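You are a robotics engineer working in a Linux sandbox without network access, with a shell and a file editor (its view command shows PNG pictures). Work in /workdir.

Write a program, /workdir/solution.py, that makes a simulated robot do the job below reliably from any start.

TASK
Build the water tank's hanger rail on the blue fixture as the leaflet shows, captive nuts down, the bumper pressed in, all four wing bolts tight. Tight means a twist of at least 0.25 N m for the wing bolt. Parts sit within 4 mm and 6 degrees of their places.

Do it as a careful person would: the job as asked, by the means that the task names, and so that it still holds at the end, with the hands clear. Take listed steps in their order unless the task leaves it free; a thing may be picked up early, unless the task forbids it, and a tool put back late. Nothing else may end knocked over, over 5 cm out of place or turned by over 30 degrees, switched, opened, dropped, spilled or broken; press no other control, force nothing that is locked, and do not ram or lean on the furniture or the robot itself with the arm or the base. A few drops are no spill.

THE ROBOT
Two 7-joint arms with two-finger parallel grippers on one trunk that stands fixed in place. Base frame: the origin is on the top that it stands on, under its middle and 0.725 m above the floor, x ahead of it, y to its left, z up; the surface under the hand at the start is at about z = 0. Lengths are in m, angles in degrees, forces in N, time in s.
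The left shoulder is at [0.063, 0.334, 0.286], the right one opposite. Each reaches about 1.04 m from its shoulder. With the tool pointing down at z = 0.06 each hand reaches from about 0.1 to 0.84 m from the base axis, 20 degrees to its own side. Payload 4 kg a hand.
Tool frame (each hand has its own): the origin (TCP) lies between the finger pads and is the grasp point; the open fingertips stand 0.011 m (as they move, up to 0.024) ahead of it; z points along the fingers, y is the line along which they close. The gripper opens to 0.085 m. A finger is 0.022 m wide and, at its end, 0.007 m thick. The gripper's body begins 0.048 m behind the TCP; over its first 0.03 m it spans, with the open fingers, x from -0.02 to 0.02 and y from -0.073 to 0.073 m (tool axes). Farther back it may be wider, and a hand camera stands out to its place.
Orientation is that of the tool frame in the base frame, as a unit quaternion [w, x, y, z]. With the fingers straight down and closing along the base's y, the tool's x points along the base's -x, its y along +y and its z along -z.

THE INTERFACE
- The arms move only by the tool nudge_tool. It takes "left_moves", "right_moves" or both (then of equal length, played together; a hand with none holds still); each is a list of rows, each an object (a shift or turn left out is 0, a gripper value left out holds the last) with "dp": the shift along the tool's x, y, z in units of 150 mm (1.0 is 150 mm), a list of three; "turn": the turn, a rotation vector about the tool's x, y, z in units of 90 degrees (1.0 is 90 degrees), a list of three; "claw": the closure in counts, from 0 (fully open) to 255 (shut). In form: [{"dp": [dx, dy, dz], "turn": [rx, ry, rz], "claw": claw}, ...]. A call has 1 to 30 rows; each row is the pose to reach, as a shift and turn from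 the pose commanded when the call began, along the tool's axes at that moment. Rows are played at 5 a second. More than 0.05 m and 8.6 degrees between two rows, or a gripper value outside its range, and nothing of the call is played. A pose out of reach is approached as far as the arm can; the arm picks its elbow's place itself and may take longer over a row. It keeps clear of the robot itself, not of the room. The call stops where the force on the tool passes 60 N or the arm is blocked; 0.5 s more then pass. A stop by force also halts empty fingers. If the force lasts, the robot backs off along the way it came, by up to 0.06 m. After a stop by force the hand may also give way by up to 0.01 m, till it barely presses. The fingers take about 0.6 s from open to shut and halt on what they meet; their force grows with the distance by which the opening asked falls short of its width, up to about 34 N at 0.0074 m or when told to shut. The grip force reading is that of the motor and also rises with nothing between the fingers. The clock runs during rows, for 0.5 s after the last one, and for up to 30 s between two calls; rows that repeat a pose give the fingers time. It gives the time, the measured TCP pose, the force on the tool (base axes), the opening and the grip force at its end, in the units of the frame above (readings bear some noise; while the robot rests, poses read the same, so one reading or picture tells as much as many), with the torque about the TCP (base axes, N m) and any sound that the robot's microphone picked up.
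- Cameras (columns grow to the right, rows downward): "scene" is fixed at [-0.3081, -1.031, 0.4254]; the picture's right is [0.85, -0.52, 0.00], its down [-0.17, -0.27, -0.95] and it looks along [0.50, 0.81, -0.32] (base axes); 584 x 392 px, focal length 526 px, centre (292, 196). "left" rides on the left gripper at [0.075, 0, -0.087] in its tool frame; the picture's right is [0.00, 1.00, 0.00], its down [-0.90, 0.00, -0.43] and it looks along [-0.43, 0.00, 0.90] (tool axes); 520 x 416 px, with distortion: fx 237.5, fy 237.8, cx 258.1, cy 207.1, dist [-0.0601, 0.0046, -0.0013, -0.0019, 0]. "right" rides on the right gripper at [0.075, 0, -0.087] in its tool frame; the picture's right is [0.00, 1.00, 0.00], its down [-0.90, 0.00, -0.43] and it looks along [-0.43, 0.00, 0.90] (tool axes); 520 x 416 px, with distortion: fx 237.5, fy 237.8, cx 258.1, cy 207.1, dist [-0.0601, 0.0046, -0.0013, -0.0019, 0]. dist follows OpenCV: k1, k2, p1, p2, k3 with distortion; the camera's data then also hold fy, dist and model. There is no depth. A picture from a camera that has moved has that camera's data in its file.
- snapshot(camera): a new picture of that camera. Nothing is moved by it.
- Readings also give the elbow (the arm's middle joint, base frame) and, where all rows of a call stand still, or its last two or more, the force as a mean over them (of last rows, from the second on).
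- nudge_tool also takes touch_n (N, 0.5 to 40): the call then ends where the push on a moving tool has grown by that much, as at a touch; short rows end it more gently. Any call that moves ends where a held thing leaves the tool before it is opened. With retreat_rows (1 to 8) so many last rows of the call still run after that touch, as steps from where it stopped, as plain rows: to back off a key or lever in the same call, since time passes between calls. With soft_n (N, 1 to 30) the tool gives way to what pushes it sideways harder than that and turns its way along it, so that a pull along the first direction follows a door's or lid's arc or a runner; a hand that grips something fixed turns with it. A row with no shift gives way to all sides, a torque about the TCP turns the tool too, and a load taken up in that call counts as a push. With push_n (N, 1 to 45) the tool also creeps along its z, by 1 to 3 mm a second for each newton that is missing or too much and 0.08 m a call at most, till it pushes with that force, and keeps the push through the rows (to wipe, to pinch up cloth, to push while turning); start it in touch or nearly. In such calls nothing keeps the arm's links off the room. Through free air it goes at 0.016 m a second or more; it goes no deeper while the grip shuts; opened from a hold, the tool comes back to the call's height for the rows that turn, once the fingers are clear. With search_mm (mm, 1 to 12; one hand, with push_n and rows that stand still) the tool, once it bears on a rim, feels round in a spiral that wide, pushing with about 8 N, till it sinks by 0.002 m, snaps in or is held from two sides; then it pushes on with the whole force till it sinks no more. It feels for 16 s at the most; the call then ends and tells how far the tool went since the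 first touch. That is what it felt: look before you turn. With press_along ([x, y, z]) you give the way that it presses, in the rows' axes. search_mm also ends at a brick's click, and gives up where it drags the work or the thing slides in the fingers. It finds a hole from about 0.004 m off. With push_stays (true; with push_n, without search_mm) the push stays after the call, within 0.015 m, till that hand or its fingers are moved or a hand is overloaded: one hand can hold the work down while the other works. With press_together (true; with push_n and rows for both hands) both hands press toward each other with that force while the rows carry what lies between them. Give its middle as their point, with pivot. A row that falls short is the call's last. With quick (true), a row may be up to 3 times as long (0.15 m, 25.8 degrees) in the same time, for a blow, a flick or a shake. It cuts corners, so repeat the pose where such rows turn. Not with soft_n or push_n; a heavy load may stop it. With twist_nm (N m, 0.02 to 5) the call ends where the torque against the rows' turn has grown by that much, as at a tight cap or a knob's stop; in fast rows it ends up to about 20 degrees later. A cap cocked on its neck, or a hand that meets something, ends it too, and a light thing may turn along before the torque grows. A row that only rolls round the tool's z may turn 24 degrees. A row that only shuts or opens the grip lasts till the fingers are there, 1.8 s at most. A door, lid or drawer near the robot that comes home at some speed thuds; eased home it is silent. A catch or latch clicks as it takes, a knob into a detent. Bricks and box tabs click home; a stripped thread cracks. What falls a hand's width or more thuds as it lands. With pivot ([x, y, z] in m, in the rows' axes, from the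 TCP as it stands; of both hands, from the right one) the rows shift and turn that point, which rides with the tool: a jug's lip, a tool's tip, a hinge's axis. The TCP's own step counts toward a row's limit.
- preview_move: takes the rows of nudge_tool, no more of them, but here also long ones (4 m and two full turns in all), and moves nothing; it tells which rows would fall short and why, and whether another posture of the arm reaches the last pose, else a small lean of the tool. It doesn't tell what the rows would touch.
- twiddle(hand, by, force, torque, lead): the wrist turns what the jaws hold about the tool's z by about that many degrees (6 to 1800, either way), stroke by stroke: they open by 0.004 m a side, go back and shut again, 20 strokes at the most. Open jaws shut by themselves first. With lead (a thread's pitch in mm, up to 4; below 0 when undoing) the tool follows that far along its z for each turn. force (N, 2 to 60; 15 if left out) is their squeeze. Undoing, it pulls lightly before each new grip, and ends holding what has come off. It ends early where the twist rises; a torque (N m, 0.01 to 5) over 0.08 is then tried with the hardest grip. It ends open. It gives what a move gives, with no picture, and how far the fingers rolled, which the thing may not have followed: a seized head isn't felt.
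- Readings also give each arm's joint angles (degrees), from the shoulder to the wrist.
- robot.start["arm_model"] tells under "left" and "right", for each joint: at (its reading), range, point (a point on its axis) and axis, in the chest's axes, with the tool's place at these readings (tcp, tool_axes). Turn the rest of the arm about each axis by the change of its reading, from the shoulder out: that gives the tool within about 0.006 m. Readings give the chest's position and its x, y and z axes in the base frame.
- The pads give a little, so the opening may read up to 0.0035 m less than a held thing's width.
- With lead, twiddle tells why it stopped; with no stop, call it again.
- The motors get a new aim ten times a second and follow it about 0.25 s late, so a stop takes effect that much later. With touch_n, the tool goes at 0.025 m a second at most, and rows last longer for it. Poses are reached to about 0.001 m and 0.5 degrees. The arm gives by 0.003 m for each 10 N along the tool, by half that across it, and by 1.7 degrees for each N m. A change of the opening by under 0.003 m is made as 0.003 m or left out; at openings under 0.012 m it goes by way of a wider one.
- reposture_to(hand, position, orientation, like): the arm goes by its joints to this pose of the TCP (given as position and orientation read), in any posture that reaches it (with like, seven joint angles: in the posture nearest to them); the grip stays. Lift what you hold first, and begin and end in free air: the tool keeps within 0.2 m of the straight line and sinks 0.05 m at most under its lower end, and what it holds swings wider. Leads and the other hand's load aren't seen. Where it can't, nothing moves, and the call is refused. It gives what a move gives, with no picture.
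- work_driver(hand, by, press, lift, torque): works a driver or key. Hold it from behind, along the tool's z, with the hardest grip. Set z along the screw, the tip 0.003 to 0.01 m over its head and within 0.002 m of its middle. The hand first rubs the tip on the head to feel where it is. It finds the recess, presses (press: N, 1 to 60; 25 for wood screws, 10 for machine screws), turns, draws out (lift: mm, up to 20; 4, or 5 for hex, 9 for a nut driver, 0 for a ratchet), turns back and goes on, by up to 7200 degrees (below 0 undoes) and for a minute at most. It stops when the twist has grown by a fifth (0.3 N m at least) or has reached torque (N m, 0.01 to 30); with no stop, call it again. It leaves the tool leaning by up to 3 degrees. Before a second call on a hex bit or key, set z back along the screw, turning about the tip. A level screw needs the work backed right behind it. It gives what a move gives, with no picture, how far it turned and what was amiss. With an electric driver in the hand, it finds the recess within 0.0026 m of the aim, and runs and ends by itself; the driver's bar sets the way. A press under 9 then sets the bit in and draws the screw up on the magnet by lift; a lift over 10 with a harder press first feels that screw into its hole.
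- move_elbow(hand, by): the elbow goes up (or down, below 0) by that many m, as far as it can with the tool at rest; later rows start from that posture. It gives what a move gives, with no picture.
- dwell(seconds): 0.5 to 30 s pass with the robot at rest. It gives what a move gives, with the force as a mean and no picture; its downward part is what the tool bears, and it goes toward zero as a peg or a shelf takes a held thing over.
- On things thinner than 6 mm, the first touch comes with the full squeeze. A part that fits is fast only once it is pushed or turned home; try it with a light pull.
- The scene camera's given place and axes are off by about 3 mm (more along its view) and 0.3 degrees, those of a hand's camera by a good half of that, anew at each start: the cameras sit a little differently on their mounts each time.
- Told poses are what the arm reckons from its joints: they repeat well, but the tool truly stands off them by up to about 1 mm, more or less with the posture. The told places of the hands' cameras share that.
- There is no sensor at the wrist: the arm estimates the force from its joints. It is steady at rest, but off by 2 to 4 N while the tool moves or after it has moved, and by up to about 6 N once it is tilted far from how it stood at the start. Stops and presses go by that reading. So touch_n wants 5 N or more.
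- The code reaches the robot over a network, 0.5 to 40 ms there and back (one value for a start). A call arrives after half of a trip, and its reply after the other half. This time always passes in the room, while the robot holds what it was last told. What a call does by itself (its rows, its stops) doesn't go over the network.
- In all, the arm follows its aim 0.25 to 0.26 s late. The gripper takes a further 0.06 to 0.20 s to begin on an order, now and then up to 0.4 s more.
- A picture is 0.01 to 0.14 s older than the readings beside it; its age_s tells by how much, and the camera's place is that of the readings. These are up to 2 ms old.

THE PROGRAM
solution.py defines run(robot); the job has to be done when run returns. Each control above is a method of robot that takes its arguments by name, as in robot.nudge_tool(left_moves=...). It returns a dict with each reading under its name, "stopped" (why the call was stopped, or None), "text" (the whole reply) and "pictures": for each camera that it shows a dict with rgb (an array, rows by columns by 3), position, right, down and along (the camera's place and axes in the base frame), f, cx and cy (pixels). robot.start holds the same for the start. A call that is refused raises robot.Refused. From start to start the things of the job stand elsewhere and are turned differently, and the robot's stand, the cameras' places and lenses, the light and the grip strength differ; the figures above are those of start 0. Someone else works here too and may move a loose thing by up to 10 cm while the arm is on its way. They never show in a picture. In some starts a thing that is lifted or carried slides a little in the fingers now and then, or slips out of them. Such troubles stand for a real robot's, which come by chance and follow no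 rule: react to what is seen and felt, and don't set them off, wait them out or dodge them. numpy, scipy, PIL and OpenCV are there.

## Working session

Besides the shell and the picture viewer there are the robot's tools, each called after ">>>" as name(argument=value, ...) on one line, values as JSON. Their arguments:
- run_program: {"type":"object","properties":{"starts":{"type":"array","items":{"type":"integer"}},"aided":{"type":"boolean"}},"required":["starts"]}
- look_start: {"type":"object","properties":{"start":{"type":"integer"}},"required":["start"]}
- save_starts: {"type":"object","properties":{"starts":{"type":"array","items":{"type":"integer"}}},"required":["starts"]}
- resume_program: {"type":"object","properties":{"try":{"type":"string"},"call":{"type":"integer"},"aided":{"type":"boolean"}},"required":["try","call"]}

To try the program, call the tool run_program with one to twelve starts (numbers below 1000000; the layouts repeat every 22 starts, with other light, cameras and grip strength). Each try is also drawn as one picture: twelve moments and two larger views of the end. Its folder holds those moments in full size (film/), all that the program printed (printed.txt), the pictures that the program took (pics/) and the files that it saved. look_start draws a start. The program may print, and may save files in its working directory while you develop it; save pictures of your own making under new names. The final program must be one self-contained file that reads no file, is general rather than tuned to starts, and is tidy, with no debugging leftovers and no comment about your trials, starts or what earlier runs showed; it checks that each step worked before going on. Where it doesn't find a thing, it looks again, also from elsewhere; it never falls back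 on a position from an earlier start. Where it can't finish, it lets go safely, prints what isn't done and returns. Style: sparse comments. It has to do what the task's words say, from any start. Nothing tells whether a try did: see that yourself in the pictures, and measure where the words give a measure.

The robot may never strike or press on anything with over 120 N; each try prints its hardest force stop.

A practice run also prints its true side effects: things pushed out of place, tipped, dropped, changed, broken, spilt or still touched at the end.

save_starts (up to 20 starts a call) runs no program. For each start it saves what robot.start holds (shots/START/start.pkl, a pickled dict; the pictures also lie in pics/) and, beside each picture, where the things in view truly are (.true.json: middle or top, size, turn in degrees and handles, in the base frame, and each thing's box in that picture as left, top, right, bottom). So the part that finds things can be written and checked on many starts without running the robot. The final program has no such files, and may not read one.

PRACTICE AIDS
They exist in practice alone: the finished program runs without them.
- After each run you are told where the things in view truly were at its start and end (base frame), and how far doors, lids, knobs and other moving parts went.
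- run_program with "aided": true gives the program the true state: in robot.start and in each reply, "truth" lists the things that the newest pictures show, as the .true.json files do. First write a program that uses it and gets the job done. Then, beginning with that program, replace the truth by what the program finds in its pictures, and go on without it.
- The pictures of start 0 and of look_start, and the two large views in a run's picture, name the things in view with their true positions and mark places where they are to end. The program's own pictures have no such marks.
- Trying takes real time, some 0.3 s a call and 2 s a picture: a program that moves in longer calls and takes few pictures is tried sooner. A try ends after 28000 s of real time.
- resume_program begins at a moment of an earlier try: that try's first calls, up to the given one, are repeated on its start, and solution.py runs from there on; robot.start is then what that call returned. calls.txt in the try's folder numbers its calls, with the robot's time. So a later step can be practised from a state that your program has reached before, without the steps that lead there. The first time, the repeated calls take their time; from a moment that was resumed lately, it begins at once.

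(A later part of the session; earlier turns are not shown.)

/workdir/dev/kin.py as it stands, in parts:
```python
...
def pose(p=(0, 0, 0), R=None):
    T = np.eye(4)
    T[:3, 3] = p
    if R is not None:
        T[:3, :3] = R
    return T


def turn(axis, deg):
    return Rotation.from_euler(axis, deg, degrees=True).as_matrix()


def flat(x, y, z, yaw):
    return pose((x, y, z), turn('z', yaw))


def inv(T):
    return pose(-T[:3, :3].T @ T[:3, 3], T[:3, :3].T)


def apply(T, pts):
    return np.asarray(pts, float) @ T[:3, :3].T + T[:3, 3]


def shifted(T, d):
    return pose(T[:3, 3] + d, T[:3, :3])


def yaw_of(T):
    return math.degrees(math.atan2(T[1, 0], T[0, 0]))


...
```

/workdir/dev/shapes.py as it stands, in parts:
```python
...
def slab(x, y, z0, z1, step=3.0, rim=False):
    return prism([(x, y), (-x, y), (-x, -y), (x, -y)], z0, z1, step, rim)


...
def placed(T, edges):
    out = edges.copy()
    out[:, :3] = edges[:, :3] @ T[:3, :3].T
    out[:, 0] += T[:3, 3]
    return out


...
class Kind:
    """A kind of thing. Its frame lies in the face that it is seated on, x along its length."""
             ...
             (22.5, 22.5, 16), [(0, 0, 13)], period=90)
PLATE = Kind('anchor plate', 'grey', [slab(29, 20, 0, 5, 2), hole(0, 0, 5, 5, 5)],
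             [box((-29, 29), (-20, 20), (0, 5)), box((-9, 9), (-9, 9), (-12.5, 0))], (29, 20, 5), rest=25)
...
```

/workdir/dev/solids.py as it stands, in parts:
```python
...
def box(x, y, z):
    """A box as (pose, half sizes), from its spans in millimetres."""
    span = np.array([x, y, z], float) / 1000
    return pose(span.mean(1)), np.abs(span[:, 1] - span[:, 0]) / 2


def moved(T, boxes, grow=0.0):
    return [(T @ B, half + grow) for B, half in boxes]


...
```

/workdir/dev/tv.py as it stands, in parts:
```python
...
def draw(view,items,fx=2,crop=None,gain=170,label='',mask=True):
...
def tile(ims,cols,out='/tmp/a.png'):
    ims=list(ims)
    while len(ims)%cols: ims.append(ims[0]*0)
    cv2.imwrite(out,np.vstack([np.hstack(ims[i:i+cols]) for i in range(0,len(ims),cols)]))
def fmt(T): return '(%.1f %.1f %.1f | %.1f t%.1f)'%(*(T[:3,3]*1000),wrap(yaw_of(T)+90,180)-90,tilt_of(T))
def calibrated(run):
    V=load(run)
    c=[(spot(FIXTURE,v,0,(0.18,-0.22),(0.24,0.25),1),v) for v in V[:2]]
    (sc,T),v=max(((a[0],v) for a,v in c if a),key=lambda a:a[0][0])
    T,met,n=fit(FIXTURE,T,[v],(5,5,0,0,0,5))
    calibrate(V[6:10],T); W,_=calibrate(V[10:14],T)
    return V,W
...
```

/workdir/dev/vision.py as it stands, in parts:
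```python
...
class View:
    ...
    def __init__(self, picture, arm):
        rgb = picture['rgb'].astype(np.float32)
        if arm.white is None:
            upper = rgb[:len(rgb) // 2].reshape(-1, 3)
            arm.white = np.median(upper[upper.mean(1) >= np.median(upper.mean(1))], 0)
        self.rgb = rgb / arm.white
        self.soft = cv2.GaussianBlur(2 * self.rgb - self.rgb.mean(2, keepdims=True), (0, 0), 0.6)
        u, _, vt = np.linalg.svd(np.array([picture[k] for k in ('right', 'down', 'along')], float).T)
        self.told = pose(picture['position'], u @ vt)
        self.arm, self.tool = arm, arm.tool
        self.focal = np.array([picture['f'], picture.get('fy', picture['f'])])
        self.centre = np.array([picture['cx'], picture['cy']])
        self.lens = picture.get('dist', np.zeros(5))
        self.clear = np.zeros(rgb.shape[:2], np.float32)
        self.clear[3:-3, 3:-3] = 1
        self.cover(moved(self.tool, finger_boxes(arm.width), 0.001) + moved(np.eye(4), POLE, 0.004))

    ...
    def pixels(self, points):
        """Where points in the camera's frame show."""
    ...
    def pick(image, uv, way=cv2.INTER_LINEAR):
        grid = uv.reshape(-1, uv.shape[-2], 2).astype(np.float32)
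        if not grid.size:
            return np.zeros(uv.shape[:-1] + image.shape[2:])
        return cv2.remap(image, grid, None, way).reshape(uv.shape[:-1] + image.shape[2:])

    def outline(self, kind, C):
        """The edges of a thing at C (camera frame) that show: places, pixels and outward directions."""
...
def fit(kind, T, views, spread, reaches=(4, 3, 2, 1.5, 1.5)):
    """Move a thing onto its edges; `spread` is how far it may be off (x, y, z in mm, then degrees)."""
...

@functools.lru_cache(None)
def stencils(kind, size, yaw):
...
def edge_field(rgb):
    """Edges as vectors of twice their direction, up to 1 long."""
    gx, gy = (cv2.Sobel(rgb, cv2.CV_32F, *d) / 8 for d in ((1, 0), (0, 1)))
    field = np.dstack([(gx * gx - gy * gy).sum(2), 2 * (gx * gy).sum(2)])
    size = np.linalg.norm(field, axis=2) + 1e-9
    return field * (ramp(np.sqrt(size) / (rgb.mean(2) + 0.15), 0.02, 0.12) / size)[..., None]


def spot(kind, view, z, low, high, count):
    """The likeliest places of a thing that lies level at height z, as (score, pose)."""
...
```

View /tmp/a.png

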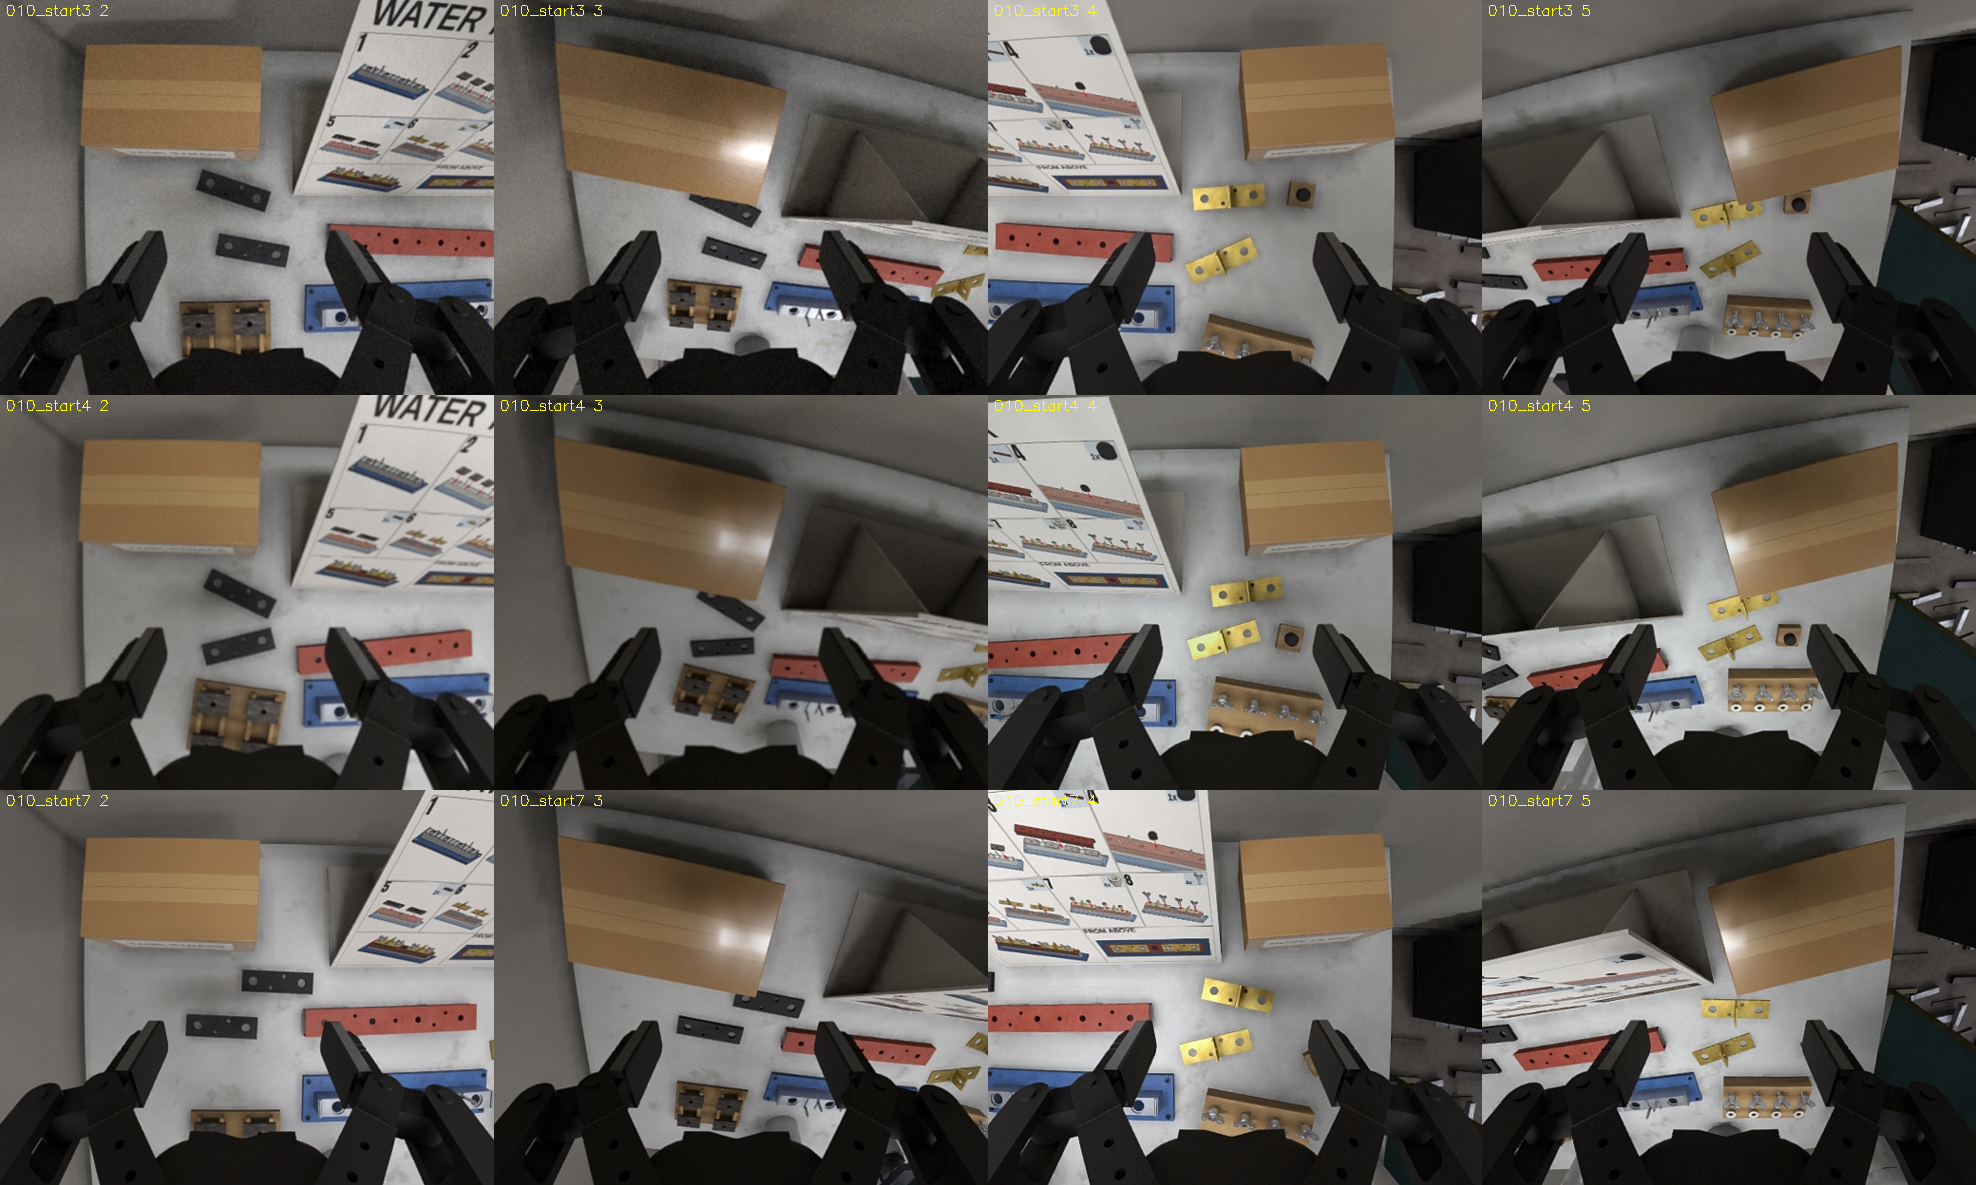

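```bash
cd /workdir; python3 - <<'E'
s=open('dev/vision.py').read()
a=s.index('@functools.lru_cache')
new='''def hunt(kind, T, views, spans):
    """The pose near T whose edges agree best with the pictures, from a grid of (span, step) per axis."""
    axes = [np.arange(-(span // step), span // step + 1) * step if span else [0.0] for span, step in spans]
    grid = np.array(list(itertools.product(*axes)))
    turns = Rotation.from_rotvec(np.radians(grid[:, 3:])).as_matrix()
    score, total = np.zeros(len(grid)), 0
    for view in views:
        C = inv(view.camera) @ T
        places, _, out = view.outline(kind, C)
        keep = slice(None, None, len(places) // 90 + 1)
        angle = 2 * np.arctan2(out[keep, 1], out[keep, 0])
        uv = view.pixels(apply(C, places[keep] @ turns.transpose(0, 2, 1) + grid[:, None, :3] / 1000))
        field = view.pick(view.field, uv)
        score += ((field[..., 0] * np.cos(angle) + field[..., 1] * np.sin(angle)) * view.pick(view.clear, uv)).sum(1)
        total += len(angle)
    far = np.linalg.norm(grid / np.maximum(np.abs(grid).max(0), 1), axis=1)
    best = np.argmax(score / max(total, 1) - 0.05 * far)
    return T @ pose(grid[best, :3] / 1000, turns[best])


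'''
s=s[:a]+new+s[a:]
s=s.replace("        u, _, vt = np.linalg.svd(np.array([picture","        self.field = edge_field(self.soft).astype(np.float32)\n        u, _, vt = np.linalg.svd(np.array([picture")
s=s.replace('''        return cv2.remap(image, grid, None, way).reshape(uv.shape[:-1] + image.shape[2:])''','''        parts = [cv2.remap(image, grid[k:k + 30000], None, way) for k in range(0, len(grid), 30000)]
        return np.concatenate(parts).reshape(uv.shape[:-1] + image.shape[2:])''')
open('dev/vision.py','w').write(s)
s=open('dev/shapes.py').read()
s=s.replace("PLATE = Kind(","""CARTONS = [Kind('carton', 'wood', [slab(x, 75, 0, 100, 6)], [box((-x, x), (-75, 75), (0, 100))], (x, 75, 100))
           for x in (130, 110)]
EASEL = pose(R=turn('x', 63))
LEAFLET = Kind('leaflet', 'ivory', [placed(EASEL @ pose((0, 0.1485, 0)), slab(210, 148.5, -2, 0, 6))],
               moved(EASEL, [box((-210, 210), (0, 300), (-40, 0))]) + [box((-210, 210), (20, 170), (0, 30))], None)
PLATE = Kind(""")
open('dev/shapes.py','w').write(s)
E
cat > /tmp/t6.py <<'E'
exec(open('/workdir/dev/tv.py').read())
ims=[]
for run in sys.argv[1:]:
    V,W=calibrated(run); y=W[1,3]
    t0=time.time()
    T=hunt(LEAFLET,flat(0.45,y,0,-90),[V[2],V[4]],[(51,3),(51,3),(0,0),(0,0),(0,0),(8,1)])
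    T2,met,n=fit(LEAFLET,T,[V[2],V[4]],(3,3,0,0,0,2))
    T3,met3,n=fit(LEAFLET,T2,[V[2],V[4]],(3,3,3,3,0,2))
    print(run,fmt(T),fmt(T2),met,fmt(T3),met3,time.time()-t0)
    for i,k,sg in ((2,CARTONS[0],1),(4,CARTONS[1],-1)):
        sc,C=spot(k,V[i],0,(0.48,y+sg*0.42-0.1),(0.66,y+sg*0.42+0.1),1)[0]
        C,met,n=fit(k,C,[V[i]],(5,5,0,0,0,3),(8,6,4,2,1.5))
        print('   ',sc,fmt(shifted(C,(0,-y,0))),met)
        if len(ims)<6: ims.append(draw(V[i],[(LEAFLET,T2),(k,C)],1.2,mask=False))
tile(ims,3)
E
python3 /tmp/t6.py 010_start3 010_start4 010_start7 010_start8
```

```text
010_start3 (432.0 -179.4 0.0 | -89.0 t0.0) (432.1 -180.3 0.0 | -88.6 t0.0) 0.48877644538879395 (431.1 -180.1 1.7 | -88.1 t0.3) 0.47904396057128906 0.32019853591918945
    0.8875875473022461 (565.8 409.9 0.0 | -91.9 t0.0) 0.7617364525794983
    0.7716118097305298 (565.9 -422.8 0.0 | -85.0 t0.0) 0.5021292567253113
010_start4 (441.0 226.6 0.0 | -94.0 t0.0) (440.7 226.4 0.0 | -94.2 t0.0) 0.5207304358482361 (439.7 227.0 -0.3 | -94.0 t0.5) 0.5410386919975281 0.23726534843444824
    0.8789979815483093 (565.7 409.9 0.0 | -92.0 t0.0) 0.7233916521072388
    0.771462619304657 (568.4 -423.7 0.0 | -85.6 t0.0) 0.3442375659942627
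010_start7 (483.0 164.1 0.0 | -92.0 t0.0) (480.5 165.1 0.0 | -92.4 t0.0) 0.3473190367221832 (480.2 165.3 -0.4 | -92.4 t0.2) 0.3547472655773163 0.24666309356689453
    0.8972297310829163 (565.6 408.8 0.0 | -92.3 t0.0) 0.7846876382827759
    0.7957091927528381 (566.9 -423.1 0.0 | -84.8 t0.0) 0.30061909556388855
010_start8 (477.0 -227.1 0.0 | -94.0 t0.0) (475.4 -226.2 0.0 | -93.9 t0.0) 0.3678755462169647 (474.8 -226.1 -0.2 | -93.7 t0.2) 0.38421884179115295 0.260390043258667
    0.9020731449127197 (564.2 409.6 0.0 | -91.9 t0.0) 0.7363539934158325
    0.7790856957435608 (564.4 -424.5 0.0 | -85.2 t0.0) 0.5241047143936157
```

View /tmp/a.png

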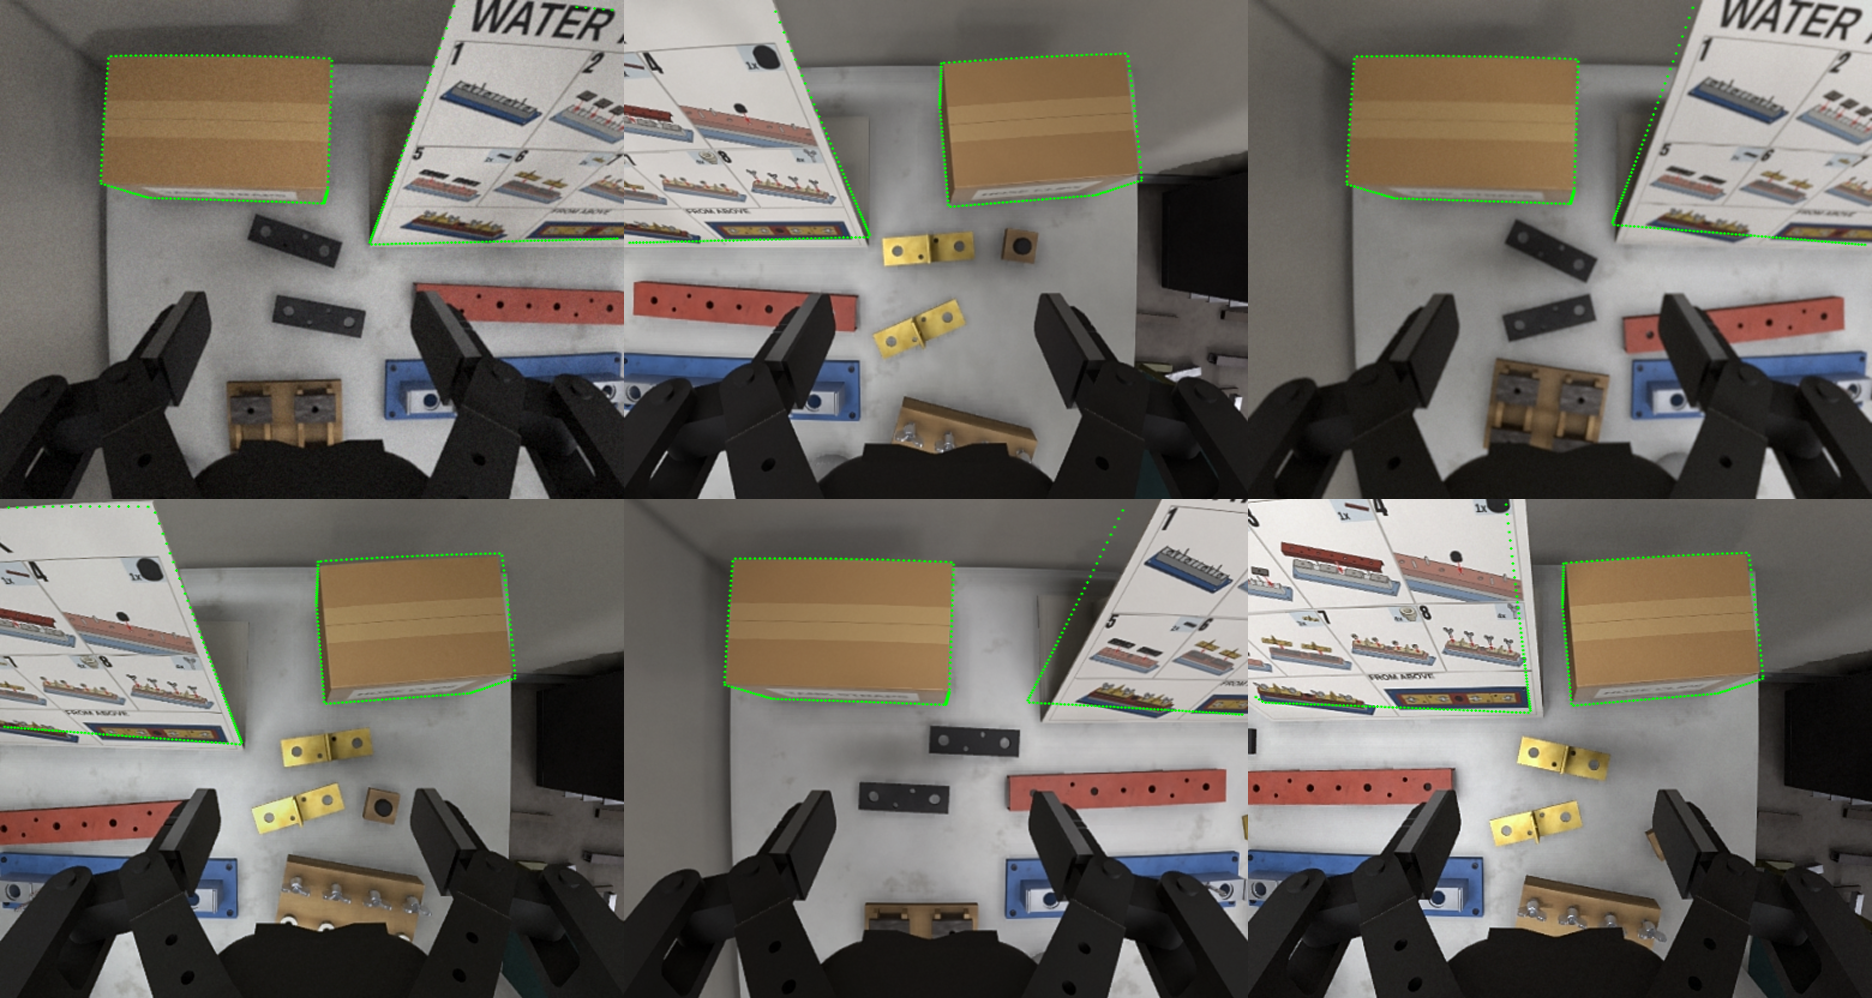

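```bash
cd /workdir; cat > /tmp/t7.py <<'E'
exec(open('/workdir/dev/tv.py').read())
runs={r:calibrated(r) for r in sys.argv[1:]}
def make(w,tilt):
    E=pose(R=turn('x',tilt)); return Kind('leaflet','ivory',[placed(E@pose((0,0.1485,0)),slab(w,148.5,-2,0,6))],[],None)
for w in (200,205,210,215):
  for tilt in (50,54,57,60,63):
    K=make(w,tilt); o=''
    for r,(V,W) in runs.items():
        T=hunt(K,flat(0.44,W[1,3],0,-90),[V[2],V[4]],[(72,3),(48,3),(0,0),(0,0),(0,0),(6,1)])
        T2,met,n=fit(K,T,[V[2],V[4]],(3,3,0,0,0,2))
        o+=' %.2f(%d %d %.1f)'%(met,T2[0,3]*1000,(T2[1,3]-W[1,3])*1000,yaw_of(T2))
    print(w,tilt,o)
E
python3 /tmp/t7.py 010_start3 010_start4 010_start7 010_start8
```

```text
200 50  0.38(440 3 -92.3) 0.29(435 6 -92.7) 0.42(485 -59 -91.9) 0.39(470 -66 -92.8)
200 54  0.45(440 3 -92.5) 0.41(439 5 -94.6) 0.44(485 -61 -91.9) 0.39(470 -66 -92.7)
200 57  0.47(437 6 -91.3) 0.54(439 7 -94.1) 0.47(475 -69 -88.7) 0.48(471 -67 -92.9)
200 60  0.67(442 6 -90.2) 0.69(443 8 -92.2) 0.56(475 -70 -89.1) 0.53(474 -66 -93.8)
200 63  0.57(441 1 -92.8) 0.46(453 8 -89.7) 0.50(478 -68 -90.5) 0.53(474 -68 -93.9)
205 50  0.36(439 -3 -92.3) 0.36(439 -2 -94.1) 0.36(479 -69 -90.4) 0.37(472 -58 -93.2)
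205 54  0.41(440 -2 -93.0) 0.40(439 0 -94.4) 0.35(480 -69 -90.7) 0.36(471 -60 -92.9)
205 57  0.51(440 0 -92.5) 0.50(448 18 -88.4) 0.45(485 -70 -90.6) 0.46(466 -64 -91.1)
205 60  0.58(432 6 -89.8) 0.58(432 8 -91.6) 0.54(475 -73 -89.0) 0.60(466 -65 -91.6)
205 63  0.56(440 5 -92.5) 0.53(440 6 -94.1) 0.53(477 -72 -89.9) 0.53(471 -64 -92.8)
210 50  0.36(440 -11 -92.4) 0.28(436 -4 -92.9) 0.47(476 -66 -89.0) 0.42(473 -56 -91.2)
210 54  0.41(440 -6 -92.6) 0.42(439 -4 -94.8) 0.39(479 -65 -90.2) 0.39(471 -57 -92.7)
210 57  0.50(440 -4 -92.5) 0.48(438 -2 -94.0) 0.46(478 -66 -90.0) 0.39(471 -57 -92.9)
210 60  0.47(438 0 -90.9) 0.51(436 15 -91.7) 0.48(478 -66 -90.1) 0.68(453 -61 -91.3)
210 63  0.49(432 5 -88.6) 0.51(431 6 -90.0) 0.51(472 -71 -87.4) 0.46(466 -61 -91.4)
215 50  0.37(439 -12 -92.3) 0.33(437 -11 -94.0) 0.36(479 -59 -90.3) 0.36(472 -51 -93.0)
215 54  0.44(440 -12 -93.1) 0.38(439 -10 -94.7) 0.36(479 -60 -90.2) 0.37(472 -51 -93.0)
215 57  0.49(439 -9 -92.5) 0.49(439 -7 -94.3) 0.38(480 -60 -90.7) 0.40(472 -52 -93.1)
215 60  0.46(438 -6 -90.9) 0.48(436 -3 -92.2) 0.49(485 -60 -90.7) 0.43(472 -53 -92.8)
215 63  0.52(439 15 -92.5) 0.47(438 15 -92.8) 0.45(478 -62 -90.4) 0.49(472 -54 -93.0)
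```

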